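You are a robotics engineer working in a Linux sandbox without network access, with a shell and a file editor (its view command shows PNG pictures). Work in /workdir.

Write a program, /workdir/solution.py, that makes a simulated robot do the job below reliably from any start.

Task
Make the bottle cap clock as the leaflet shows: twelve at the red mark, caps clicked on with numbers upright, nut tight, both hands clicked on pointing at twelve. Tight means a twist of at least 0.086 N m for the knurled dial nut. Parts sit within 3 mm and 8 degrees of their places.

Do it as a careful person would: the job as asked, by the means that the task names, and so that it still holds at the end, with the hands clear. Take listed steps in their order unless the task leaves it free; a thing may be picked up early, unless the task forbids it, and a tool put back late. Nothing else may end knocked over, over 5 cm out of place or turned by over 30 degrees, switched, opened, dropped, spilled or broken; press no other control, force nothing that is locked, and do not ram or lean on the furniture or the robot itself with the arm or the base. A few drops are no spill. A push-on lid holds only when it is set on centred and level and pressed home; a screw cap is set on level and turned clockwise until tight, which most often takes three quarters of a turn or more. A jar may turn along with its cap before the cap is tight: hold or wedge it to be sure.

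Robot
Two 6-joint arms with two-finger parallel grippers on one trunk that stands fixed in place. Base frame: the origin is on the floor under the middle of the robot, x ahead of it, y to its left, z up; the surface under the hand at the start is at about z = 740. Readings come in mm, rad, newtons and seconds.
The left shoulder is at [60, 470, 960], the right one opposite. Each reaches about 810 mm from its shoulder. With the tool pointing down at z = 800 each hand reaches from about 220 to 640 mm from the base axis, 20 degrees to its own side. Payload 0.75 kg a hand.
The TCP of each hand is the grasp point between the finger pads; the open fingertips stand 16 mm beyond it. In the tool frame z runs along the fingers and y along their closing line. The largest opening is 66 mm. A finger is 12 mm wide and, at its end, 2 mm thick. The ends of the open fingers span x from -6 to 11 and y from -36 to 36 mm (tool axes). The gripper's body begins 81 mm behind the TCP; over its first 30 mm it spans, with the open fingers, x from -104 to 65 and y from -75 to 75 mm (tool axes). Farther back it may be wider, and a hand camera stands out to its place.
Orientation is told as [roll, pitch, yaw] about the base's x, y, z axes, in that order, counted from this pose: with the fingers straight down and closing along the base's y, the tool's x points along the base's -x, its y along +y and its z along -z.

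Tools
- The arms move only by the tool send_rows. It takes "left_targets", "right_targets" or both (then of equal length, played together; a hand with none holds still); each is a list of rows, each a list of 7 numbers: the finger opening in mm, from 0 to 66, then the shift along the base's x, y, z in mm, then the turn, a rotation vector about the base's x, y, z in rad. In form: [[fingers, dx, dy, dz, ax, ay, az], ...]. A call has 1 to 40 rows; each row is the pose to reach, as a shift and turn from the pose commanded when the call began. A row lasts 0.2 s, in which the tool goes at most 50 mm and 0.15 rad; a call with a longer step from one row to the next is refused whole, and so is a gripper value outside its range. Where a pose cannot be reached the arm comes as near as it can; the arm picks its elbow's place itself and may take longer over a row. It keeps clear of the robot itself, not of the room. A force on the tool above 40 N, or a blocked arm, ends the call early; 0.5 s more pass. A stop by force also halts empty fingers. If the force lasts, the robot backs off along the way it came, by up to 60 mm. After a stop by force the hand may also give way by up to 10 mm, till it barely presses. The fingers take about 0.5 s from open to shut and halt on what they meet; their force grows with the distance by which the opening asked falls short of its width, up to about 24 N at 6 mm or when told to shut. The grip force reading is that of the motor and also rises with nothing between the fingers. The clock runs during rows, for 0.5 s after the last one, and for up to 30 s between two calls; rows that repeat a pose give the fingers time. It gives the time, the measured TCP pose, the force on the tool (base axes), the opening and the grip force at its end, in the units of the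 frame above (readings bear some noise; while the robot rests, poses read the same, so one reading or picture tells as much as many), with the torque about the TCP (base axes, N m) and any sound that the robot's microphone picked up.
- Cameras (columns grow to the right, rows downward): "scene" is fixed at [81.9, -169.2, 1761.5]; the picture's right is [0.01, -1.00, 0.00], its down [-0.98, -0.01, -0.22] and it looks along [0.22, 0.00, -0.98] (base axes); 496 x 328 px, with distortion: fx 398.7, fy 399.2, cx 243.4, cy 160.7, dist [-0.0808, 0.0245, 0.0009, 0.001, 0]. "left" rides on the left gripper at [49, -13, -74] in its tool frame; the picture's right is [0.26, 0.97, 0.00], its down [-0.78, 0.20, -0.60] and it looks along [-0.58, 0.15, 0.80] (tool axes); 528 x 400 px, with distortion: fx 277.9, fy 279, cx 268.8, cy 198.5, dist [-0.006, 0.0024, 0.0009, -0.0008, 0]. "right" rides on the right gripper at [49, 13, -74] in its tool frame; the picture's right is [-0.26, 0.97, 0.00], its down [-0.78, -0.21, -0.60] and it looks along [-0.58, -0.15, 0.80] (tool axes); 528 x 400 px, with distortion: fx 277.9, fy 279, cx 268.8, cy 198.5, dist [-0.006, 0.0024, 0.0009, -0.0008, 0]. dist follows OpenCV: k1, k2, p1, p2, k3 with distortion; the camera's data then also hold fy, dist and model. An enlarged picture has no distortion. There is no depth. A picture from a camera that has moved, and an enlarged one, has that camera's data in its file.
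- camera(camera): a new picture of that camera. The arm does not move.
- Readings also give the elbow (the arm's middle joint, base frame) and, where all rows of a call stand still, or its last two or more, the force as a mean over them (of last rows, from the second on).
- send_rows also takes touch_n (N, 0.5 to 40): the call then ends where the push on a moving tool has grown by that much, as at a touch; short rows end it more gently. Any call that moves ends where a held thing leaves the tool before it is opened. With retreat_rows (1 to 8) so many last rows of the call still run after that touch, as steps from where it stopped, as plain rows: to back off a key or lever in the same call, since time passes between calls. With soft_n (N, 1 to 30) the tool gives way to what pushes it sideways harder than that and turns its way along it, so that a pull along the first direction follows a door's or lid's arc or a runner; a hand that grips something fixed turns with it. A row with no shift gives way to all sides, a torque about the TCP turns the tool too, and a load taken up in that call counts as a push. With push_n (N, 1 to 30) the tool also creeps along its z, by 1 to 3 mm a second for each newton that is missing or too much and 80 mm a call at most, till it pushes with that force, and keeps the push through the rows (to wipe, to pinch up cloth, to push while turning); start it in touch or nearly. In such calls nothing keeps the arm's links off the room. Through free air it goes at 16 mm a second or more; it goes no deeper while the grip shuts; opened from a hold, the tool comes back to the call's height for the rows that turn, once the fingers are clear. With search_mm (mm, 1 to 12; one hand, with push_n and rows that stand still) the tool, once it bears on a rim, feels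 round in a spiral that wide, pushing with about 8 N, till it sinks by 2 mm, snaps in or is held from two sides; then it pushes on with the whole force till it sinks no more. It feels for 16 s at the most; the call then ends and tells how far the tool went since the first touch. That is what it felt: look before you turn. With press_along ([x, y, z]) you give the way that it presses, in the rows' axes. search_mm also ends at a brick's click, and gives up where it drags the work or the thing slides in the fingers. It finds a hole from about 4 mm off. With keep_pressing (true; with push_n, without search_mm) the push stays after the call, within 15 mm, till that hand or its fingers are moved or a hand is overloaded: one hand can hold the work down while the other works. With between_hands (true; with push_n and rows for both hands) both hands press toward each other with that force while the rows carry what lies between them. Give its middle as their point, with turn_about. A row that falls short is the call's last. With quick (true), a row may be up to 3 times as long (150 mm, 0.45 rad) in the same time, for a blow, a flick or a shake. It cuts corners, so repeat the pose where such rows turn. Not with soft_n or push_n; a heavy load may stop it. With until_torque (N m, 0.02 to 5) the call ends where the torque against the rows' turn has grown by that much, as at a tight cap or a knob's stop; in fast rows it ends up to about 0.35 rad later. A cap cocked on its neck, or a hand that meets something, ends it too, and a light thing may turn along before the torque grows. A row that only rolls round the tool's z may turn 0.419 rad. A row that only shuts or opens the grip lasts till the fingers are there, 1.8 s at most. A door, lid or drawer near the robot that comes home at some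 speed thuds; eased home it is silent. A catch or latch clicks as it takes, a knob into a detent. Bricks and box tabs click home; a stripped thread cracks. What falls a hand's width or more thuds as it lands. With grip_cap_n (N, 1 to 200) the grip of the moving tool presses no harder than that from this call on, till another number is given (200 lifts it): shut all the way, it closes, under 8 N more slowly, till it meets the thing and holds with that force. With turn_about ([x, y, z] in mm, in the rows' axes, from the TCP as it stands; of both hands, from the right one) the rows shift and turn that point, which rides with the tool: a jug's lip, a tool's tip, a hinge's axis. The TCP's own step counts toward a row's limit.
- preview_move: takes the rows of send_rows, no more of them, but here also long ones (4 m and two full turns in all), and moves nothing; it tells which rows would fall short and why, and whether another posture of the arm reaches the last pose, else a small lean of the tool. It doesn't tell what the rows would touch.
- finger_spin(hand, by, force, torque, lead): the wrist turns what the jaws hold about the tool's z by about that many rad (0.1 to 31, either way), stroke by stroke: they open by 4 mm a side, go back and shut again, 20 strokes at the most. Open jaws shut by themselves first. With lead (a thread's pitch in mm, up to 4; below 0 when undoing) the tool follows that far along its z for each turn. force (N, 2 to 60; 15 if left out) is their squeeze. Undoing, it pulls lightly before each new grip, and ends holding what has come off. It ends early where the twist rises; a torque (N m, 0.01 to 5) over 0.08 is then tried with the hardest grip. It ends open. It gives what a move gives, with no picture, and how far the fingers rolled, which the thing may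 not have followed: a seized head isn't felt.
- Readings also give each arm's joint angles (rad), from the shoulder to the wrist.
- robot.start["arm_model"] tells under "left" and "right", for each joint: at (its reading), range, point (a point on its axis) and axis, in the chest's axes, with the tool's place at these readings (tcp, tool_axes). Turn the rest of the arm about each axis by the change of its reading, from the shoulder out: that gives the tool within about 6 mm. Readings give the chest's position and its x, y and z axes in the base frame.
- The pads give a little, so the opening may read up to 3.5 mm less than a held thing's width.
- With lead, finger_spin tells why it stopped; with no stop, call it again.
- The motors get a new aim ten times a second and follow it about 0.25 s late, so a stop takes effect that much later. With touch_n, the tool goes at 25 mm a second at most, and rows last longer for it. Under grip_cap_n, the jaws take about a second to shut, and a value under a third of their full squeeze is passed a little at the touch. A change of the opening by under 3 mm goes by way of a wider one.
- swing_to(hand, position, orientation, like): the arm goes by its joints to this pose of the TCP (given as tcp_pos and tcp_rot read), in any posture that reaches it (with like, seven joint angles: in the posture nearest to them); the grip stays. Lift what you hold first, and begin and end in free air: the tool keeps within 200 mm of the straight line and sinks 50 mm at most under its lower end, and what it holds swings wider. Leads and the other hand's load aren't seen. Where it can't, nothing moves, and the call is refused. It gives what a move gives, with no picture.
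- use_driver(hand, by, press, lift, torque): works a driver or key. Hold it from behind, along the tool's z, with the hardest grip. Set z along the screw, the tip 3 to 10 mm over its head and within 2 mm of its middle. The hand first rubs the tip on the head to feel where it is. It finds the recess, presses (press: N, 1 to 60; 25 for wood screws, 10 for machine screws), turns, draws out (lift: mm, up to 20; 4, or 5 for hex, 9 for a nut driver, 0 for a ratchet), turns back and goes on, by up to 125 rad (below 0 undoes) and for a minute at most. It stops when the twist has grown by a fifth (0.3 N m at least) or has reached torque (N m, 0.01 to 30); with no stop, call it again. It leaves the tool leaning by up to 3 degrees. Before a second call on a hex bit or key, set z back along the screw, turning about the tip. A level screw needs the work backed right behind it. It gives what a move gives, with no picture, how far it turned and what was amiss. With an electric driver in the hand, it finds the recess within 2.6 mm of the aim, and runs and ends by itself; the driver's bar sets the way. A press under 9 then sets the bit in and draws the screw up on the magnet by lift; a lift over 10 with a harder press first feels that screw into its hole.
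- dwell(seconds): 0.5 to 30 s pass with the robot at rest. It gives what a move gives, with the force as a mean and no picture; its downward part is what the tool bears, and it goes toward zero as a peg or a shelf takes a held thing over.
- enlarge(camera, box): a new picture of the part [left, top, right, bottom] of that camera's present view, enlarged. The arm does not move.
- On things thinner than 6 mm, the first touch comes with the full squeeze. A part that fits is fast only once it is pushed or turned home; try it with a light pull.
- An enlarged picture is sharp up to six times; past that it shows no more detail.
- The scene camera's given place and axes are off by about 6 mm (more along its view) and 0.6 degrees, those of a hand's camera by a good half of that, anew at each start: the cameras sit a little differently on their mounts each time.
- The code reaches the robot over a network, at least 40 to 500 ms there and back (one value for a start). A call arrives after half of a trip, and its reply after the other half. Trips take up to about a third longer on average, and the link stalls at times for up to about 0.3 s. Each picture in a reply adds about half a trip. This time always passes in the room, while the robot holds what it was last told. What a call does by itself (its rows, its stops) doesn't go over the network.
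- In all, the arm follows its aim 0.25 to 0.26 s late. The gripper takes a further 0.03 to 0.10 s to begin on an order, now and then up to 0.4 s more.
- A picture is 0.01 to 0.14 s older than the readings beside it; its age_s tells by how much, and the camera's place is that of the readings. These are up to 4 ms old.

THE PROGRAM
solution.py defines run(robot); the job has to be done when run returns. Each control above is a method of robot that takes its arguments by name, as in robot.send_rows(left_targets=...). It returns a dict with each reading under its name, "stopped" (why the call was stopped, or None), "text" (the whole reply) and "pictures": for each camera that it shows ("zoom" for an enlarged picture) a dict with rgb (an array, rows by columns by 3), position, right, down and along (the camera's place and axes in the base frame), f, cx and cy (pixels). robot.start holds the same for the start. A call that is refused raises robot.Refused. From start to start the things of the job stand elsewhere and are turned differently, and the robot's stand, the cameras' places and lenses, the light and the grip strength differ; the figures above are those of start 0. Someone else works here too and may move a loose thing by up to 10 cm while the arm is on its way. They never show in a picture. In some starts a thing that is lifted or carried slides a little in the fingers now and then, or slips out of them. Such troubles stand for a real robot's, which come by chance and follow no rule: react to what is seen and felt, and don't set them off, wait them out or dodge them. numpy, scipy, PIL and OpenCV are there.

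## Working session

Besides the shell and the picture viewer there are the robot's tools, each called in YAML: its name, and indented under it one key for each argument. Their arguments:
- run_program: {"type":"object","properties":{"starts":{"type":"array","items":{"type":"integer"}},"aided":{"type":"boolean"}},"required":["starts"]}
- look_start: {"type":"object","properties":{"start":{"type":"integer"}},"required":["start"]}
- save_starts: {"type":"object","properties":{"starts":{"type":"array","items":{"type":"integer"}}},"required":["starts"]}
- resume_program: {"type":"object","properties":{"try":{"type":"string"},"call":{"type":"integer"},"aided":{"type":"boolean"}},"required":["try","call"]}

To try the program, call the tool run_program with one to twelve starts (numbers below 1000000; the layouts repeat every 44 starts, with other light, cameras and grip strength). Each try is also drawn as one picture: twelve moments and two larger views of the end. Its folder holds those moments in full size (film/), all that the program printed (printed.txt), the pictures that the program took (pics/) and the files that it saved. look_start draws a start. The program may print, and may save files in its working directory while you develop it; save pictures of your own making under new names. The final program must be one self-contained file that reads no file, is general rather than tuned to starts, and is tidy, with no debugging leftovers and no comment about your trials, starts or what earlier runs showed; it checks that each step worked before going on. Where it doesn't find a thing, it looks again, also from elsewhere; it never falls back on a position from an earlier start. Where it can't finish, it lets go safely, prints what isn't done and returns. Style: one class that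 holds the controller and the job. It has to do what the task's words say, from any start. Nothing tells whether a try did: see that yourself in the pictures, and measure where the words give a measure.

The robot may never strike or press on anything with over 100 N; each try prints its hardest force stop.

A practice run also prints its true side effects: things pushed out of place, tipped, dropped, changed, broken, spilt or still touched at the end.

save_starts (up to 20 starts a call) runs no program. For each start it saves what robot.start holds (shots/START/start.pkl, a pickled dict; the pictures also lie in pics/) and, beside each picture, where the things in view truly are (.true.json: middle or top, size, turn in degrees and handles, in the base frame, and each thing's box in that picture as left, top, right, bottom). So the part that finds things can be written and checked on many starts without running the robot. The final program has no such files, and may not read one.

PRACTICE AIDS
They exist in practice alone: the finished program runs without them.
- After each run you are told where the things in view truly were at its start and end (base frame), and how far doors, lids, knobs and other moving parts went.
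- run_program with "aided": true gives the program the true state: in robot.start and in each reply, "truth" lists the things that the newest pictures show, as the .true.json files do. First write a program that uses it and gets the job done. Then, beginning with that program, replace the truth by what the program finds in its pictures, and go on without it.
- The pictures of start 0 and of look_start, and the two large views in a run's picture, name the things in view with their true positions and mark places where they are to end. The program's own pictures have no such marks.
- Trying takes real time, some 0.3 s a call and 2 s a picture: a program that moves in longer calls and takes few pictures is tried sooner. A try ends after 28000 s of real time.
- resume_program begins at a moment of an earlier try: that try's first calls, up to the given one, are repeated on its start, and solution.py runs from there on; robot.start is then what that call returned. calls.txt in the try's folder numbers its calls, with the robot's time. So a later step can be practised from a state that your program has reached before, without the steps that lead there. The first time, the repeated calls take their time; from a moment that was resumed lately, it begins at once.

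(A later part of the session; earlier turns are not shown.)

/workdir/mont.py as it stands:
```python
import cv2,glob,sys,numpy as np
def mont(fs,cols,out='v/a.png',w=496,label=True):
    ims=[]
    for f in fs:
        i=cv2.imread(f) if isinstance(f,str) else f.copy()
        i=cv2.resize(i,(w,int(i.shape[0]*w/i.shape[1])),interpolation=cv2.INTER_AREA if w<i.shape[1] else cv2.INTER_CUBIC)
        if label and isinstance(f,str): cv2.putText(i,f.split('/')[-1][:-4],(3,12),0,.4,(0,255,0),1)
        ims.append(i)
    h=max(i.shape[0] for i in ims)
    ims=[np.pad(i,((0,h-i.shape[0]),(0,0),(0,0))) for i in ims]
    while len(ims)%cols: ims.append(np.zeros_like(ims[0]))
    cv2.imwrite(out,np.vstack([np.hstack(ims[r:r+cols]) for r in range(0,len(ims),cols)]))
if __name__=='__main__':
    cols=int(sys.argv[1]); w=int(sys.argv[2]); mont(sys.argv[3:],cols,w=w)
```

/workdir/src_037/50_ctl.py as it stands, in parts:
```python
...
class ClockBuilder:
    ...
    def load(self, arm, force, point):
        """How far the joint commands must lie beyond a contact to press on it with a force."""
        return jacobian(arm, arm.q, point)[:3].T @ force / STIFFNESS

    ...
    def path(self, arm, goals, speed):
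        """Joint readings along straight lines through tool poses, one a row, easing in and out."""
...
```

run_program:
  starts: [380,381,382,383,384,385,386,389,395,397,399,409]

```text
start 380: the program ran to its end; ended at 1782 s after 956 calls; force stops 0; side effects: none; picture: runs/037_start380/film.png
truly, at the start (base frame, mm): clock dial middle [378.0, -23.0, 773.0], turned -90.0 degrees; brass washer middle [359.0, 282.0, 758.0], turned 90.0 degrees; number one cap middle [373.0, -195.0, 760.0], turned -70.0 degrees; number two cap middle [444.0, 149.0, 760.0], turned -125.0 degrees; number three cap middle [373.0, -260.0, 760.0], turned -82.0 degrees; number four cap middle [304.0, 149.0, 760.0], turned -35.0 degrees; number five cap middle [444.0, 214.0, 760.0], turned -105.0 degrees; number six cap middle [443.0, -195.0, 760.0], turned -60.0 degrees; number seven cap middle [304.0, 214.0, 760.0], turned -150.0 degrees; number eight cap middle [443.0, -260.0, 760.0], turned -78.0 degrees; number nine cap middle [374.0, 149.0, 760.0], turned -115.0 degrees; number ten cap middle [303.0, -195.0, 760.0], turned -50.0 degrees; number eleven cap middle [303.0, -260.0, 760.0], turned -98.0 degrees; number twelve cap middle [374.0, 214.0, 760.0], turned -135.0 degrees; knurled dial nut middle [429.0, 282.0, 758.0], turned 90.0 degrees; hour hand middle [329.0, -328.0, 760.0], turned -90.0 degrees
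truly, at the end (base frame, mm): clock dial middle [361.0, -39.0, 773.0], turned -90.0 degrees; number one cap middle [442.0, -86.0, 778.0], turned -91.0 degrees; number two cap middle [408.0, -120.0, 778.0], turned -91.0 degrees; number three cap middle [361.0, -133.0, 778.0], turned -90.0 degrees; number four cap middle [314.0, -120.0, 778.0], turned -91.0 degrees; number five cap middle [280.0, -85.0, 778.0], turned -91.0 degrees; number six cap middle [267.0, -38.0, 778.0], turned -90.0 degrees; number seven cap middle [280.0, 9.0, 778.0], turned -91.0 degrees; number eight cap middle [315.0, 43.0, 778.0], turned -91.0 degrees; number nine cap middle [362.0, 55.0, 778.0], turned -91.0 degrees; number ten cap middle [409.0, 42.0, 778.0], turned -91.0 degrees; number eleven cap middle [443.0, 8.0, 778.0], turned -88.0 degrees; number twelve cap middle [455.0, -39.0, 778.0], turned -89.0 degrees; knurled dial nut middle [361.0, -39.0, 780.0], turned 53.0 degrees; hour hand middle [377.0, -39.0, 787.0], turned -90.0 degrees; minute hand middle [388.0, -39.0, 793.0], turned -90.0 degrees
The nut has taken a twist of 0.140 N m.
The clock is made.

start 381: the program ran to its end; ended at 2309 s after 1272 calls; force stops 0; side effects: none; picture: runs/037_start381/film.png
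truly, at the start (base frame, mm): clock dial middle [481.0, -8.0, 773.0], turned -90.0 degrees; brass washer middle [462.0, 297.0, 758.0], turned 90.0 degrees; number one cap middle [475.0, -180.0, 760.0], turned -70.0 degrees; number two cap middle [546.0, 164.0, 760.0], turned -125.0 degrees; number three cap middle [475.0, -245.0, 760.0], turned -82.0 degrees; number four cap middle [406.0, 164.0, 760.0], turned -35.0 degrees; number five cap middle [546.0, 229.0, 760.0], turned -105.0 degrees; number six cap middle [545.0, -180.0, 760.0], turned -60.0 degrees; number seven cap middle [406.0, 229.0, 760.0], turned -150.0 degrees; number eight cap middle [545.0, -245.0, 760.0], turned -78.0 degrees; number nine cap middle [476.0, 164.0, 760.0], turned -115.0 degrees; number ten cap middle [405.0, -180.0, 760.0], turned -50.0 degrees; number eleven cap middle [405.0, -245.0, 760.0], turned -98.0 degrees; number twelve cap middle [476.0, 229.0, 760.0], turned -135.0 degrees; knurled dial nut middle [532.0, 297.0, 758.0], turned 90.0 degrees; hour hand middle [431.0, -313.0, 760.0], turned -90.0 degrees
truly, at the end (base frame, mm): clock dial middle [451.0, -19.0, 773.0], turned -91.0 degrees; number one cap middle [531.0, -68.0, 778.0], turned -88.0 degrees; number two cap middle [496.0, -102.0, 778.0], turned -93.0 degrees; number three cap middle [448.0, -113.0, 778.0], turned -91.0 degrees; number four cap middle [402.0, -99.0, 778.0], turned -94.0 degrees; number ten cap middle [500.0, 61.0, 778.0], turned -92.0 degrees; number eleven cap middle [533.0, 26.0, 778.0], turned -91.0 degrees; number twelve cap middle [545.0, -22.0, 778.0], turned -90.0 degrees; knurled dial nut middle [451.0, -19.0, 780.0], turned 47.0 degrees; hour hand middle [467.0, -20.0,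 787.0], turned -91.0 degrees; minute hand middle [478.0, -20.0, 793.0], turned -91.0 degrees; teal t-shirt middle [659.0, -528.0, 776.0], its own corners (two of the hem, then the upper outer ends) [[655.0, -449.0, 745.0], [663.0, -521.0, 745.0], [561.0, -577.0, 745.0], [736.0, -473.0, 745.0]], the middle of its top edge [636.0, -612.0, 749.0], 20% lying open; shirt basket middle [650.0, -525.0, 765.0], turned -180.0 degrees; clock project board middle [461.0, -8.0, 751.0], turned -90.0 degrees
Starting afresh, because the dial is not where it was.
Starting afresh, because the cap 2 is not where it was.
Starting afresh, because the cap 8 is not where it was.
Starting afresh, because the nut is not where it was.
The nut has taken a twist of 0.135 N m.
The clock is made.

start 382: the program ran to its end; ended at 1890 s after 1159 calls; force stops 0; side effects: none; picture: runs/037_start382/film.png
truly, at the start (base frame, mm): clock dial middle [375.0, -9.0, 773.0], turned -90.0 degrees; brass washer middle [356.0, 296.0, 758.0], turned 90.0 degrees; number one cap middle [370.0, -181.0, 760.0], turned -70.0 degrees; number two cap middle [441.0, 162.0, 760.0], turned -125.0 degrees; number three cap middle [370.0, -246.0, 760.0], turned -82.0 degrees; number four cap middle [301.0, 163.0, 760.0], turned -35.0 degrees; number five cap middle [441.0, 227.0, 760.0], turned -105.0 degrees; number six cap middle [440.0, -182.0, 760.0], turned -60.0 degrees; number seven cap middle [301.0, 228.0, 760.0], turned -150.0 degrees; number eight cap middle [440.0, -247.0, 760.0], turned -78.0 degrees; number nine cap middle [371.0, 163.0, 760.0], turned -115.0 degrees; number ten cap middle [300.0, -181.0, 760.0], turned -50.0 degrees; number eleven cap middle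 [300.0, -246.0, 760.0], turned -98.0 degrees; number twelve cap middle [371.0, 228.0, 760.0], turned -135.0 degrees; knurled dial nut middle [426.0, 295.0, 758.0], turned 90.0 degrees; hour hand middle [326.0, -314.0, 760.0], turned -90.0 degrees
truly, at the end (base frame, mm): clock dial middle [351.0, -47.0, 773.0], turned -92.0 degrees; number one cap middle [431.0, -96.0, 778.0], turned -93.0 degrees; number two cap middle [396.0, -130.0, 778.0], turned -94.0 degrees; number three cap middle [348.0, -141.0, 778.0], turned -92.0 degrees; number four cap middle [302.0, -127.0, 778.0], turned -92.0 degrees; number five cap middle [268.0, -91.0, 778.0], turned -91.0 degrees; number six cap middle [257.0, -44.0, 778.0], turned -94.0 degrees; number seven cap middle [271.0, 3.0, 778.0], turned -92.0 degrees; number eight cap middle [307.0, 36.0, 778.0], turned -93.0 degrees; number nine cap middle [354.0, 47.0, 778.0], turned -92.0 degrees; number ten cap middle [401.0, 33.0, 778.0], turned -92.0 degrees; number eleven cap middle [434.0, -3.0, 778.0], turned -94.0 degrees; number twelve cap middle [445.0, -50.0, 778.0], turned -91.0 degrees; knurled dial nut middle [351.0, -47.0, 780.0], turned 60.0 degrees; hour hand middle [367.0, -47.0, 787.0], turned -92.0 degrees; minute hand middle [378.0, -47.0, 793.0], turned -90.0 degrees
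Starting afresh, because the nut is not to be seen between the fingers.
The nut has taken a twist of 0.140 N m.
The clock is made.

start 383: the program ran to its end; ended at 1676 s after 1180 calls; force stops 0; side effects: none; picture: runs/037_start383/film.png
truly, at the start (base frame, mm): clock dial middle [475.0, -25.0, 773.0], turned -90.0 degrees; number one cap middle [470.0, -197.0, 760.0], turned -70.0 degrees; number two cap middle [540.0, 147.0, 760.0], turned -125.0 degrees; number three cap middle [470.0, -262.0, 760.0], turned -82.0 degrees; number four cap middle [400.0, 147.0, 760.0], turned -35.0 degrees; number five cap middle [540.0, 212.0, 760.0], turned -105.0 degrees; number six cap middle [540.0, -197.0, 760.0], turned -60.0 degrees; number seven cap middle [400.0, 212.0, 760.0], turned -150.0 degrees; number eight cap middle [540.0, -262.0, 760.0], turned -78.0 degrees; number nine cap middle [470.0, 147.0, 760.0], turned -115.0 degrees; number ten cap middle [400.0, -197.0, 760.0], turned -50.0 degrees; number eleven cap middle [400.0, -262.0, 760.0], turned -98.0 degrees; number twelve cap middle [470.0, 212.0, 760.0], turned -135.0 degrees; knurled dial nut middle [525.0, 280.0, 758.0], turned 90.0 degrees; hour hand middle [426.0, -330.0, 760.0], turned -90.0 degrees; minute hand middle [532.0, -330.0, 760.0], turned -90.0 degrees
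truly, at the end (base frame, mm): clock dial middle [444.0, -26.0, 773.0], turned -91.0 degrees; number one cap middle [524.0, -75.0, 778.0], turned -93.0 degrees; number two cap middle [489.0, -109.0, 778.0], turned -92.0 degrees; number three cap middle [441.0, -120.0, 778.0], turned -91.0 degrees; number four cap middle [395.0, -106.0, 778.0], turned -92.0 degrees; number five cap middle [361.0, -71.0, 778.0], turned -91.0 degrees; number six cap middle [350.0, -24.0, 778.0], turned -91.0 degrees; number seven cap middle [364.0, 23.0, 778.0], turned -87.0 degrees; number eight cap middle [399.0, 57.0, 778.0], turned -90.0 degrees; number nine cap middle [446.0, 68.0, 778.0], turned -91.0 degrees; number ten cap middle [493.0, 54.0, 778.0], turned -91.0 degrees; number eleven cap middle [526.0, 19.0, 778.0], turned -91.0 degrees; number twelve cap middle [538.0, -28.0, 778.0], turned -91.0 degrees; knurled dial nut middle [444.0, -26.0, 780.0], turned 62.0 degrees; hour hand middle [460.0, -26.0, 787.0], turned -91.0 degrees; minute hand middle [471.0, -27.0, 793.0], turned -92.0 degrees
The nut has taken a twist of 0.133 N m.
The clock is made.

start 384: the program ran to its end; ended at 1864 s after 1239 calls; force stops 0; side effects: none; picture: runs/037_start384/film.png
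truly, at the start (base frame, mm): clock dial middle [525.0, -25.0, 773.0], turned -90.0 degrees; brass washer middle [505.0, 280.0, 758.0], turned 90.0 degrees; number one cap middle [520.0, -197.0, 760.0], turned -70.0 degrees; number two cap middle [590.0, 147.0, 760.0], turned -125.0 degrees; number three cap middle [520.0, -262.0, 760.0], turned -82.0 degrees; number four cap middle [450.0, 147.0, 760.0], turned -35.0 degrees; number five cap middle [590.0, 212.0, 760.0], turned -105.0 degrees; number six cap middle [590.0, -197.0, 760.0], turned -60.0 degrees; number seven cap middle [450.0, 212.0, 760.0], turned -150.0 degrees; number eight cap middle [590.0, -262.0, 760.0], turned -78.0 degrees; number nine cap middle [520.0, 147.0, 760.0], turned -115.0 degrees; number ten cap middle [450.0, -197.0, 760.0], turned -50.0 degrees; number eleven cap middle [450.0, -262.0, 760.0], turned -98.0 degrees; number twelve cap middle [520.0, 212.0, 760.0], turned -135.0 degrees; knurled dial nut middle [575.0, 280.0, 758.0], turned 90.0 degrees; hour hand middle [476.0, -330.0, 760.0], turned -90.0 degrees
truly, at the end (base frame, mm): clock dial middle [496.0, -40.0, 773.0], turned -78.0 degrees; number one cap middle [586.0, -69.0, 778.0], turned -78.0 degrees; number two cap middle [559.0, -110.0, 778.0], turned -77.0 degrees; number three cap middle [516.0, -132.0, 778.0], turned -77.0 degrees; number four cap middle [468.0, -130.0, 778.0], turned -78.0 degrees; number five cap middle [427.0, -104.0, 778.0], turned -78.0 degrees; number six cap middle [404.0, -60.0, 778.0], turned -79.0 degrees; number seven cap middle [407.0, -12.0, 778.0], turned -78.0 degrees; number eight cap middle [433.0, 29.0, 778.0], turned -78.0 degrees; number nine cap middle [476.0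, 51.0, 778.0], turned -79.0 degrees; number ten cap middle [525.0, 49.0, 778.0], turned -78.0 degrees; number eleven cap middle [566.0, 23.0, 778.0], turned -78.0 degrees; number twelve cap middle [588.0, -20.0, 778.0], turned -81.0 degrees; knurled dial nut middle [496.0, -40.0, 780.0], turned 75.0 degrees; hour hand middle [512.0, -37.0, 787.0], turned -78.0 degrees; minute hand middle [523.0, -35.0, 793.0], turned -78.0 degrees
The nut has taken a twist of 0.160 N m.
The clock is made.

start 385: the program ran to its end; ended at 1858 s after 1339 calls; force stops 0; side effects: none; picture: runs/037_start385/film.png
truly, at the start (base frame, mm): clock dial middle [419.0, -99.0, 773.0], turned -89.0 degrees; brass washer middle [393.0, 205.0, 758.0], turned 91.0 degrees; number one cap middle [418.0, -271.0, 760.0], turned -69.0 degrees; number two cap middle [480.0, 74.0, 760.0], turned -124.0 degrees; number three cap middle [420.0, -336.0, 760.0], turned -81.0 degrees; number four cap middle [341.0, 71.0, 760.0], turned -34.0 degrees; number five cap middle [479.0, 139.0, 760.0], turned -104.0 degrees; number six cap middle [488.0, -270.0, 760.0], turned -59.0 degrees; number seven cap middle [339.0, 136.0, 760.0], turned -149.0 degrees; number eight cap middle [490.0, -335.0, 760.0], turned -77.0 degrees; number nine cap middle [411.0, 72.0, 760.0], turned -114.0 degrees; number ten cap middle [348.0, -273.0, 760.0], turned -49.0 degrees; number eleven cap middle [350.0, -338.0, 760.0], turned -97.0 degrees; number twelve cap middle [409.0, 137.0, 760.0], turned -134.0 degrees; hour hand middle [377.0, -405.0, 760.0], turned -89.0 degrees; minute hand middle [483.0, -403.0, 760.0], turned -89.0 degrees
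truly, at the end (base frame, mm): clock dial middle [397.0, -94.0, 773.0], turned -87.0 degrees; number one cap middle [481.0, -136.0, 778.0], turned -87.0 degrees; number two cap middle [448.0, -172.0, 778.0], turned -86.0 degrees; number three cap middle [402.0, -188.0, 778.0], turned -87.0 degrees; number four cap middle [354.0, -178.0, 778.0], turned -89.0 degrees; number five cap middle [318.0, -145.0, 778.0], turned -89.0 degrees; number six cap middle [303.0, -99.0, 778.0], turned -87.0 degrees; number seven cap middle [313.0, -51.0, 778.0], turned -87.0 degrees; number eight cap middle [345.0, -15.0, 778.0], turned -91.0 degrees; number nine cap middle [392.0, 0.0, 778.0], turned -83.0 degrees; number ten cap middle [439.0, -10.0, 778.0], turned -87.0 degrees; number eleven cap middle [476.0, -42.0, 778.0], turned -87.0 degrees; number twelve cap middle [491.0, -89.0, 778.0], turned -87.0 degrees; knurled dial nut middle [397.0, -94.0, 780.0], turned -33.0 degrees; hour hand middle [413.0, -93.0, 787.0], turned -87.0 degrees; minute hand middle [424.0, -92.0, 793.0], turned -87.0 degrees
Starting afresh, because the cap 9 cannot be brought to its place with this grip.
Starting afresh, because the cap 9 cannot be brought to its place with this grip.
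Starting afresh, because the cap 9 cannot be brought to its place with this grip.
Starting afresh, because the cap 9 cannot be brought to its place with this grip.
Starting afresh, because the cap 11 cannot be brought to its place with this grip.
The nut has taken a twist of 0.193 N m.
The clock is made.

start 386: the program ran to its end; ended at 1619 s after 1089 calls; force stops 0; side effects: none; picture: runs/037_start386/film.png
truly, at the start (base frame, mm): clock dial middle [425.0, -75.0, 773.0], turned -90.0 degrees; brass washer middle [405.0, 230.0, 758.0], turned 90.0 degrees; number one cap middle [420.0, -247.0, 760.0], turned -70.0 degrees; number two cap middle [490.0, 97.0, 760.0], turned -125.0 degrees; number three cap middle [420.0, -312.0, 760.0], turned -82.0 degrees; number four cap middle [350.0, 97.0, 760.0], turned -35.0 degrees; number five cap middle [490.0, 162.0, 760.0], turned -105.0 degrees; number six cap middle [490.0, -247.0, 760.0], turned -60.0 degrees; number seven cap middle [350.0, 162.0, 760.0], turned -150.0 degrees; number eight cap middle [490.0, -312.0, 760.0], turned -78.0 degrees; number nine cap middle [420.0, 97.0, 760.0], turned -115.0 degrees; number ten cap middle [350.0, -247.0, 760.0], turned -50.0 degrees; number eleven cap middle [350.0, -312.0, 760.0], turned -98.0 degrees; number twelve cap middle [420.0, 162.0, 760.0], turned -135.0 degrees; knurled dial nut middle [475.0, 230.0, 758.0], turned 90.0 degrees; hour hand middle [376.0, -380.0, 760.0], turned -90.0 degrees
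truly, at the end (base frame, mm): clock dial middle [411.0, -86.0, 773.0], turned -88.0 degrees; number one cap middle [495.0, -130.0, 778.0], turned -88.0 degrees; number two cap middle [462.0, -166.0, 778.0], turned -87.0 degrees; number three cap middle [415.0, -180.0, 778.0], turned -87.0 degrees; number four cap middle [368.0, -169.0, 778.0], turned -88.0 degrees; number five cap middle [332.0, -137.0, 778.0], turned -88.0 degrees; number six cap middle [317.0, -90.0, 778.0], turned -87.0 degrees; number seven cap middle [328.0, -43.0, 778.0], turned -86.0 degrees; number eight cap middle [361.0, -7.0, 778.0], turned -89.0 degrees; number nine cap middle [407.0, 8.0, 778.0], turned -88.0 degrees; number ten cap middle [455.0, -3.0, 778.0], turned -82.0 degrees; number eleven cap middle [491.0, -36.0, 778.0], turned -92.0 degrees; number twelve cap middle [505.0, -82.0, 778.0], turned -88.0 degrees; knurled dial nut middle [411.0, -86.0, 780.0], turned -41.0 degrees; hour hand middle [427.0, -85.0, 787.0], turned -88.0 degrees; minute hand middle [438.0, -85.0, 793.0], turned -88.0 degrees
The nut has taken a twist of 0.163 N m.
The clock is made.

start 389: the program ran to its end; ended at 1974 s after 1265 calls; force stops 0; side effects: none; picture: runs/037_start389/film.png
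truly, at the start (base frame, mm): clock dial middle [520.0, -16.0, 773.0], turned -90.0 degrees; brass washer middle [497.0, 289.0, 758.0], turned 90.0 degrees; number one cap middle [516.0, -188.0, 760.0], turned -70.0 degrees; number two cap middle [583.0, 157.0, 760.0], turned -125.0 degrees; number three cap middle [517.0, -253.0, 760.0], turned -82.0 degrees; number four cap middle [443.0, 156.0, 760.0], turned -35.0 degrees; number five cap middle [583.0, 222.0, 760.0], turned -105.0 degrees; number six cap middle [586.0, -187.0, 760.0], turned -60.0 degrees; number seven cap middle [443.0, 221.0, 760.0], turned -150.0 degrees; number eight cap middle [587.0, -252.0, 760.0], turned -78.0 degrees; number nine cap middle [513.0, 156.0, 760.0], turned -115.0 degrees; number ten cap middle [446.0, -188.0, 760.0], turned -50.0 degrees; number eleven cap middle [447.0, -253.0, 760.0], turned -98.0 degrees; number twelve cap middle [513.0, 221.0, 760.0], turned -135.0 degrees; knurled dial nut middle [567.0, 290.0, 758.0], turned 90.0 degrees; hour hand middle [473.0, -321.0, 760.0], turned -90.0 degrees
truly, at the end (base frame, mm): clock dial middle [492.0, -34.0, 773.0], turned -87.0 degrees; number one cap middle [575.0, -77.0, 778.0], turned -88.0 degrees; number three cap middle [496.0, -128.0, 778.0], turned -88.0 degrees; number seven cap middle [409.0, 9.0, 778.0], turned -88.0 degrees; number eight cap middle [441.0, 45.0, 778.0], turned -89.0 degrees; number ten cap middle [535.0, 50.0, 778.0], turned -88.0 degrees; number eleven cap middle [571.0, 17.0, 778.0], turned -87.0 degrees; number twelve cap middle [586.0, -30.0, 778.0], turned -89.0 degrees; knurled dial nut middle [492.0, -34.0, 780.0], turned 63.0 degrees; hour hand middle [508.0, -33.0,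 787.0], turned -87.0 degrees; minute hand middle [519.0, -32.0, 793.0], turned -87.0 degrees; teal t-shirt middle [709.0, -528.0, 776.0], its own corners (two of the hem, then the upper outer ends) [[705.0, -449.0, 745.0], [713.0, -521.0, 745.0], [611.0, -577.0, 745.0], [786.0, -473.0, 745.0]], the middle of its top edge [686.0, -612.0, 749.0], 20% lying open; shirt basket middle [700.0, -525.0, 765.0], turned -180.0 degrees
Starting afresh, because the cap 6 cannot be brought to its place with this grip.
The nut has taken a twist of 0.122 N m.
The clock is made.

start 395: the program ran to its end; ended at 2414 s after 1328 calls; force stops 0; side effects: clock cap4 on the floor; picture: runs/037_start395/film.png
truly, at the start (base frame, mm): clock dial middle [521.0, -27.0, 773.0], turned -88.0 degrees; brass washer middle [493.0, 277.0, 758.0], turned 92.0 degrees; number one cap middle [521.0, -199.0, 760.0], turned -68.0 degrees; number two cap middle [582.0, 147.0, 760.0], turned -123.0 degrees; number three cap middle [523.0, -264.0, 760.0], turned -80.0 degrees; number four cap middle [442.0, 143.0, 760.0], turned -33.0 degrees; number five cap middle [580.0, 212.0, 760.0], turned -103.0 degrees; number six cap middle [591.0, -197.0, 760.0], turned -58.0 degrees; number seven cap middle [440.0, 208.0, 760.0], turned -148.0 degrees; number eight cap middle [593.0, -262.0, 760.0], turned -76.0 degrees; number nine cap middle [512.0, 145.0, 760.0], turned -113.0 degrees; number ten cap middle [451.0, -201.0, 760.0], turned -48.0 degrees; number eleven cap middle [453.0, -266.0, 760.0], turned -96.0 degrees; number twelve cap middle [510.0, 210.0, 760.0], turned -133.0 degrees; knurled dial nut middle [563.0, 279.0, 758.0], turned 92.0 degrees; hour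 hand middle [480.0, -333.0, 760.0], turned -88.0 degrees
truly, at the end (base frame, mm): clock dial middle [522.0, 15.0, 773.0], turned -83.0 degrees; number one cap middle [608.0, -22.0, 778.0], turned -85.0 degrees; number two cap middle [578.0, -60.0, 778.0], turned -83.0 degrees; number three cap middle [533.0, -78.0, 778.0], turned -84.0 degrees; number four cap middle [718.0, -551.0, 3.0], turned -39.0 degrees; number five cap middle [580.0, 211.0, 760.0], turned -103.0 degrees; number six cap middle [591.0, -197.0, 760.0], turned -58.0 degrees; number seven cap middle [440.0, 208.0, 760.0], turned -148.0 degrees; number eight cap middle [593.0, -262.0, 760.0], turned -76.0 degrees; number nine cap middle [512.0, 145.0, 760.0], turned -112.0 degrees; number ten cap middle [451.0, -201.0, 760.0], turned -48.0 degrees; number eleven cap middle [453.0, -266.0, 760.0], turned -96.0 degrees; number twelve cap middle [615.0, 27.0, 778.0], turned -84.0 degrees; knurled dial nut middle [563.0, 279.0, 758.0], turned 92.0 degrees; hour hand middle [480.0, -333.0, 760.0], turned -88.0 degrees; minute hand middle [586.0, -331.0, 760.0], turned -88.0 degrees
Starting afresh, because the cap 4 is no longer between the fingers.
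Starting afresh, because stopped in row 22 (right hand): the held thing left the tool; the commanded pose is now the measured one.
Starting afresh, because the cap 4 is nowhere to be seen.
Starting afresh, because the cap 4 is nowhere to be seen.
Starting afresh, because the cap 4 is nowhere to be seen.
Starting afresh, because the cap 4 is nowhere to be seen.
Starting afresh, because the cap 4 is nowhere to be seen.
Starting afresh, because the cap 4 is nowhere to be seen.
Starting afresh, because the cap 4 is nowhere to be seen.
Starting afresh, because the cap 4 is nowhere to be seen.
Starting afresh, because the cap 4 is nowhere to be seen.
Starting afresh, because the cap 4 is nowhere to be seen.
Starting afresh, because the cap 4 is nowhere to be seen.
Starting afresh, because the cap 4 is nowhere to be seen.
Stopped, because the cap 4 is nowhere to be seen.
Not done: cap 4, cap 5, cap 6, cap 7, cap 8, cap 9, cap 10, cap 11, washer, nut, hour hand, minute hand.

start 397: the program ran to its end; ended at 1947 s after 1101 calls; force stops 0; side effects: none; picture: runs/037_start397/film.png
truly, at the start (base frame, mm): clock dial middle [480.0, -110.0, 773.0], turned -90.0 degrees; brass washer middle [458.0, 194.0, 758.0], turned 90.0 degrees; number one cap middle [476.0, -282.0, 760.0], turned -70.0 degrees; number two cap middle [544.0, 62.0, 760.0], turned -125.0 degrees; number three cap middle [476.0, -347.0, 760.0], turned -82.0 degrees; number four cap middle [404.0, 61.0, 760.0], turned -35.0 degrees; number five cap middle [544.0, 127.0, 760.0], turned -105.0 degrees; number six cap middle [546.0, -282.0, 760.0], turned -60.0 degrees; number seven cap middle [404.0, 126.0, 760.0], turned -150.0 degrees; number eight cap middle [546.0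, -347.0, 760.0], turned -78.0 degrees; number nine cap middle [474.0, 61.0, 760.0], turned -115.0 degrees; number ten cap middle [406.0, -283.0, 760.0], turned -50.0 degrees; number eleven cap middle [406.0, -348.0, 760.0], turned -98.0 degrees; number twelve cap middle [474.0, 126.0, 760.0], turned -135.0 degrees; knurled dial nut middle [528.0, 195.0, 758.0], turned 90.0 degrees; hour hand middle [432.0, -416.0, 760.0], turned -90.0 degrees
truly, at the end (base frame, mm): clock dial middle [442.0, -96.0, 773.0], turned -92.0 degrees; number one cap middle [522.0, -146.0, 778.0], turned -92.0 degrees; number two cap middle [486.0, -179.0, 778.0], turned -95.0 degrees; number three cap middle [439.0, -190.0, 778.0], turned -91.0 degrees; number four cap middle [392.0, -176.0, 778.0], turned -92.0 degrees; number five cap middle [359.0, -140.0, 778.0], turned -91.0 degrees; number six cap middle [348.0, -92.0, 778.0], turned -92.0 degrees; number seven cap middle [362.0, -46.0, 778.0], turned -92.0 degrees; number eight cap middle [398.0, -13.0, 778.0], turned -92.0 degrees; number nine cap middle [446.0, -2.0, 778.0], turned -91.0 degrees; number ten cap middle [492.0, -16.0, 778.0], turned -92.0 degrees; number eleven cap middle [525.0, -52.0, 778.0], turned -92.0 degrees; number twelve cap middle [536.0, -99.0, 778.0], turned -93.0 degrees; knurled dial nut middle [442.0, -96.0, 780.0], turned -38.0 degrees; hour hand middle [458.0, -97.0, 787.0], turned -92.0 degrees; minute hand middle [469.0, -97.0, 793.0], turned -92.0 degrees
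The nut has taken a twist of 0.152 N m.
The clock is made.

start 399: the program ran to its end; ended at 2266 s after 1235 calls; force stops 0; side effects: none; picture: runs/037_start399/film.png
truly, at the start (base frame, mm): clock dial middle [520.0, -13.0, 773.0], turned -89.0 degrees; brass washer middle [497.0, 292.0, 758.0], turned 91.0 degrees; number one cap middle [516.0, -185.0, 760.0], turned -69.0 degrees; number two cap middle [583.0, 159.0, 760.0], turned -124.0 degrees; number three cap middle [517.0, -250.0, 760.0], turned -81.0 degrees; number four cap middle [443.0, 158.0, 760.0], turned -34.0 degrees; number five cap middle [582.0, 224.0, 760.0], turned -104.0 degrees; number six cap middle [586.0, -185.0, 760.0], turned -59.0 degrees; number seven cap middle [442.0, 223.0, 760.0], turned -149.0 degrees; number eight cap middle [587.0, -250.0, 760.0], turned -77.0 degrees; number nine cap middle [513.0, 159.0, 760.0], turned -114.0 degrees; number ten cap middle [446.0, -186.0, 760.0], turned -49.0 degrees; number eleven cap middle [447.0, -251.0, 760.0], turned -97.0 degrees; number twelve cap middle [512.0, 224.0, 760.0], turned -134.0 degrees; knurled dial nut middle [567.0, 292.0, 758.0], turned 91.0 degrees; hour hand middle [474.0, -319.0, 760.0], turned -89.0 degrees
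truly, at the end (base frame, mm): clock dial middle [475.0, 1.0, 773.0], turned -90.0 degrees; brass washer middle [509.0, 248.0, 756.0], turned 105.0 degrees; number one cap middle [557.0, -46.0, 778.0], turned -93.0 degrees; number two cap middle [523.0, -80.0, 778.0], turned -90.0 degrees; number three cap middle [476.0, -93.0, 778.0], turned -92.0 degrees; number four cap middle [429.0, -81.0, 778.0], turned -90.0 degrees; number five cap middle [394.0, -46.0, 778.0], turned -90.0 degrees; number six cap middle [381.0, 1.0, 778.0], turned -90.0 degrees; number seven cap middle [394.0, 48.0, 778.0], turned -90.0 degrees; number eight cap middle [428.0, 82.0, 778.0], turned -90.0 degrees; number nine cap middle [475.0, 95.0, 778.0], turned -91.0 degrees; number ten cap middle [522.0, 82.0, 778.0], turned -90.0 degrees; number eleven cap middle [557.0, 48.0, 778.0], turned -82.0 degrees; number twelve cap middle [569.0, 1.0, 778.0], turned -90.0 degrees; knurled dial nut middle [567.0, 292.0, 758.0], turned 91.0 degrees; hour hand middle [473.0, -319.0, 760.0], turned -89.0 degrees
Starting afresh, because stopped in row 6 (right hand): the held thing left the tool; the commanded pose is now the measured one.
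Starting afresh, because the cap 4 cannot be brought to its place with this grip.
Starting afresh, because the washer is no longer between the fingers.
Starting afresh, because the washer is not where it was.
Starting afresh, because the washer is not where it was.
Starting afresh, because the washer is not where it was.
Starting afresh, because the washer is not where it was.
Starting afresh, because the washer is not where it was.
Starting afresh, because the washer is not where it was.
Starting afresh, because the washer is not where it was.
Starting afresh, because the washer is not where it was.
Starting afresh, because the washer is not where it was.
Starting afresh, because the washer is not where it was.
Starting afresh, because the washer is not where it was.
Starting afresh, because the washer is not where it was.
Starting afresh, because the washer is not where it was.
Stopped, because the washer is not where it was.
Not done: washer, nut, hour hand, minute hand.

start 409: the program ran to its end; ended at 1915 s after 1179 calls; force stops 0; side effects: none; picture: runs/037_start409/film.png
truly, at the start (base frame, mm): clock dial middle [510.0, -25.0, 773.0], turned -90.0 degrees; brass washer middle [487.0, 280.0, 758.0], turned 90.0 degrees; number one cap middle [506.0, -197.0, 760.0], turned -70.0 degrees; number two cap middle [573.0, 148.0, 760.0], turned -125.0 degrees; number three cap middle [507.0, -262.0, 760.0], turned -82.0 degrees; number four cap middle [433.0, 147.0, 760.0], turned -35.0 degrees; number five cap middle [573.0, 213.0, 760.0], turned -105.0 degrees; number six cap middle [576.0, -196.0, 760.0], turned -60.0 degrees; number seven cap middle [433.0, 212.0, 760.0], turned -150.0 degrees; number eight cap middle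 [577.0, -261.0, 760.0], turned -78.0 degrees; number nine cap middle [503.0, 147.0, 760.0], turned -115.0 degrees; number ten cap middle [436.0, -197.0, 760.0], turned -50.0 degrees; number eleven cap middle [437.0, -262.0, 760.0], turned -98.0 degrees; number twelve cap middle [503.0, 212.0, 760.0], turned -135.0 degrees; knurled dial nut middle [557.0, 281.0, 758.0], turned 90.0 degrees; hour hand middle [463.0, -330.0, 760.0], turned -90.0 degrees
truly, at the end (base frame, mm): clock dial middle [476.0, -48.0, 773.0], turned -93.0 degrees; number one cap middle [555.0, -99.0, 778.0], turned -91.0 degrees; number eight cap middle [433.0, 35.0, 778.0], turned -93.0 degrees; number nine cap middle [480.0, 46.0, 778.0], turned -93.0 degrees; number ten cap middle [527.0, 31.0, 778.0], turned -92.0 degrees; number eleven cap middle [560.0, -5.0, 778.0], turned -97.0 degrees; number twelve cap middle [570.0, -52.0, 778.0], turned -93.0 degrees; knurled dial nut middle [476.0, -48.0, 780.0], turned 31.0 degrees; hour hand middle [492.0, -49.0, 787.0], turned -93.0 degrees; minute hand middle [503.0, -50.0, 793.0], turned -93.0 degrees; teal t-shirt middle [709.0, -528.0, 776.0], its own corners (two of the hem, then the upper outer ends) [[705.0, -449.0, 745.0], [713.0, -521.0, 745.0], [611.0, -577.0, 745.0], [786.0, -473.0, 745.0]], the middle of its top edge [686.0, -612.0, 749.0], 20% lying open; shirt basket middle [700.0, -525.0, 765.0], turned -180.0 degrees; clock project board middle [490.0, -25.0, 751.0], turned -90.0 degrees
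The nut has taken a twist of 0.193 N m.
The clock is made.
```

```bash
cd /workdir; P=runs/037_start395/pics; ls $P/*.png | sed 's/.*\///' | sort -n | awk -F_ '$1>330 && $1<520' | tr '\n' ' '; echo; python - <<'E'
import json,glob,os
for f in sorted(glob.glob('runs/037_start395/pics/*.json'),key=lambda f:int(os.path.basename(f).split('_')[0])):
    n=int(os.path.basename(f).split('_')[0])
    if 330<n<520:
        d=json.load(open(f)); print(n,[round(x) for x in d['position']],end=' | ')
E
echo; ls runs/037_start399/pics/*.png | sed 's/.*\///' | sort -n | tail -75 | tr '\n' ' '
```

```text
335_right.png 336_zoom.png 339_right.png 340_zoom.png 349_right.png 350_zoom.png 359_right.png 360_zoom.png 363_zoom.png 368_zoom.png 372_right.png 373_zoom.png 375_right.png 376_zoom.png 389_right.png 390_zoom.png 399_right.png 400_zoom.png 404_zoom.png 408_zoom.png 417_right.png 419_right.png 420_zoom.png 421_zoom.png 424_zoom.png 428_zoom.png 435_zoom.png 441_right.png 443_right.png 445_right.png 447_right.png 449_right.png 451_right.png 453_right.png 455_right.png 458_right.png 460_right.png 462_right.png 464_right.png 466_right.png 469_left.png 472_right.png 475_right.png 478_left.png 480_left.png 483_right.png 486_left.png 489_right.png 492_right.png 494_right.png 496_right.png 499_left.png 501_left.png 503_left.png 505_left.png 507_left.png 509_left.png 511_left.png 513_left.png 515_left.png 
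335 [462, -100, 858] | 336 [462, -100, 858] | 339 [461, -98, 853] | 340 [461, -98, 853] | 349 [461, -96, 874] | 350 [461, -96, 874] | 359 [462, -98, 880] | 360 [462, -98, 881] | 363 [486, -237, 866] | 368 [485, -237, 845] | 372 [442, -78, 871] | 373 [443, -78, 872] | 375 [443, -77, 866] | 376 [444, -77, 866] | 389 [446, -74, 888] | 390 [446, -75, 887] | 399 [436, -110, 896] | 400 [436, -109, 896] | 404 [357, 142, 827] | 408 [357, 139, 806] | 417 [386, -86, 928] | 419 [430, -114, 970] | 420 [430, -114, 970] | 421 [430, -114, 970] | 424 [358, -142, 876] | 428 [364, -140, 856] | 435 [363, -141, 889] | 441 [385, -86, 926] | 443 [363, -38, 957] | 445 [362, -90, 961] | 447 [411, -111, 961] | 449 [321, 21, 935] | 451 [394, -126, 951] | 453 [300, 10, 945] | 455 [382, -88, 916] | 458 [339, -128, 953] | 460 [464, -127, 953] | 462 [440, -81, 914] | 464 [470, -84, 933] | 466 [397, -226, 952] | 469 [390, 132, 953] | 472 [338, -227, 950] | 475 [468, -226, 951] | 478 [336, 131, 953] | 480 [473, 164, 948] | 483 [534, -227, 951] | 486 [433, 180, 915] | 489 [399, -308, 951] | 492 [344, -308, 952] | 494 [469, -306, 951] | 496 [536, -306, 951] | 499 [390, 240, 953] | 501 [337, 241, 953] | 503 [458, 237, 952] | 505 [525, 237, 954] | 507 [390, 316, 952] | 509 [335, 318, 955] | 511 [458, 317, 955] | 513 [524, 315, 955] | 515 [405, 26, 868] | 
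1142_zoom.png 1146_left.png 1148_left.png 1150_left.png 1152_left.png 1154_left.png 1156_left.png 1158_left.png 1160_left.png 1162_left.png 1163_zoom.png 1165_zoom.png 1169_left.png 1171_left.png 1174_left.png 1176_left.png 1178_left.png 1180_left.png 1182_left.png 1184_left.png 1186_left.png 1188_left.png 1190_left.png 1192_left.png 1194_left.png 1195_zoom.png 1197_zoom.png 1201_left.png 1203_left.png 1205_left.png 1207_left.png 1209_left.png 1211_left.png 1213_left.png 1215_left.png 1217_left.png 1218_zoom.png 1220_zoom.png 1224_left.png 1227_left.png 1229_left.png 1231_left.png 1233_left.png 1235_left.png 1237_left.png 1239_left.png 1241_left.png 1242_zoom.png 1244_zoom.png 1249_left.png 1251_left.png 1253_left.png 1255_left.png 1257_left.png 1259_left.png 1261_left.png 1263_left.png 1265_left.png 1267_left.png 1269_left.png 1271_left.png 1273_left.png 1274_zoom.png 1276_zoom.png 1282_left.png 1284_left.png 1286_left.png 1288_left.png 1290_left.png 1292_left.png 1294_left.png 1296_left.png 1298_left.png 1299_zoom.png 1301_zoom.png 
```

View /workdir/runs/037_start395/film.png

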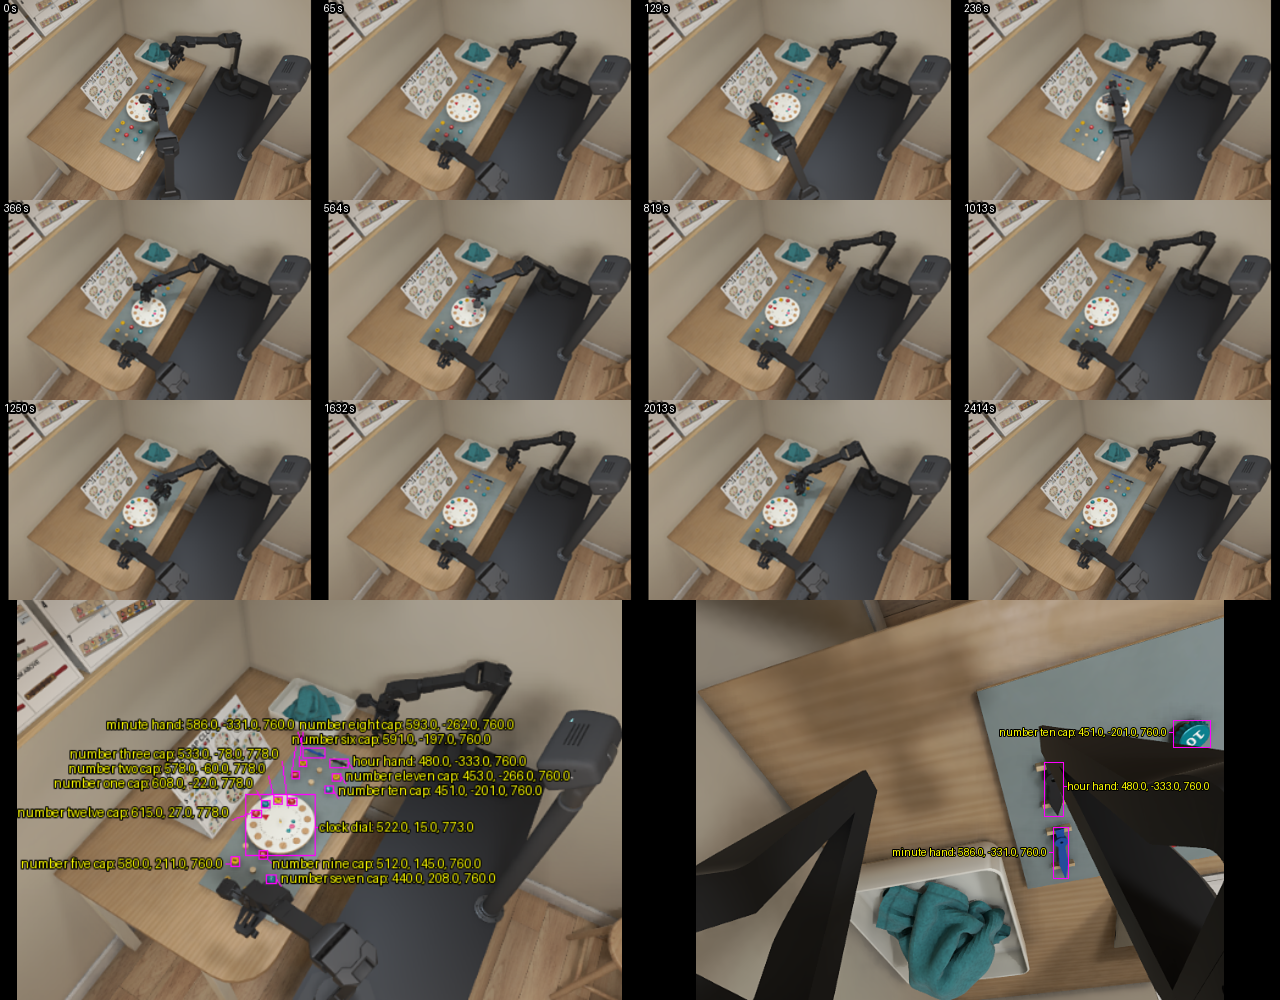

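```bash
cd /workdir && P=runs/037_start395/pics; Q=runs/037_start399/pics; python mont.py 5 340 $(for n in 404 408 417 419 420 421 424 428 435 441; do ls $P/${n}_*.png; done) $(for n in 1162 1163 1165 1195 1197 1218 1220 1242 1244 1301; do ls $Q/${n}_*.png; done); sed -n 395,432p runs/037_start395/calls.txt | tr '\n' ';'
```

```text
395 592.0 s send_rows;396 592.8 s swing_to;397 597.2 s send_rows;398 597.2 s camera;399 601.9 s send_rows;400 602.0 s camera;401 605.6 s send_rows;402 605.7 s camera;403 609.4 s send_rows;404 609.4 s camera;405 615.7 s send_rows;406 615.8 s camera;407 618.0 s send_rows;408 618.1 s camera;409 620.5 s send_rows;410 620.6 s camera;411 624.4 s send_rows;412 624.4 s camera;413 628.7 s send_rows;414 628.7 s camera;415 631.4 s send_rows;416 631.5 s camera;417 635.7 s send_rows;418 635.8 s camera;419 640.2 s send_rows;420 640.3 s camera;421 643.2 s send_rows;422 643.2 s camera;423 645.9 s send_rows;424 651.2 s send_rows;425 651.3 s camera;426 656.8 s send_rows;427 659.3 s send_rows;428 659.4 s camera;429 662.0 s send_rows;430 662.1 s camera;431 665.2 s send_rows;432 670.5 s send_rows;
```

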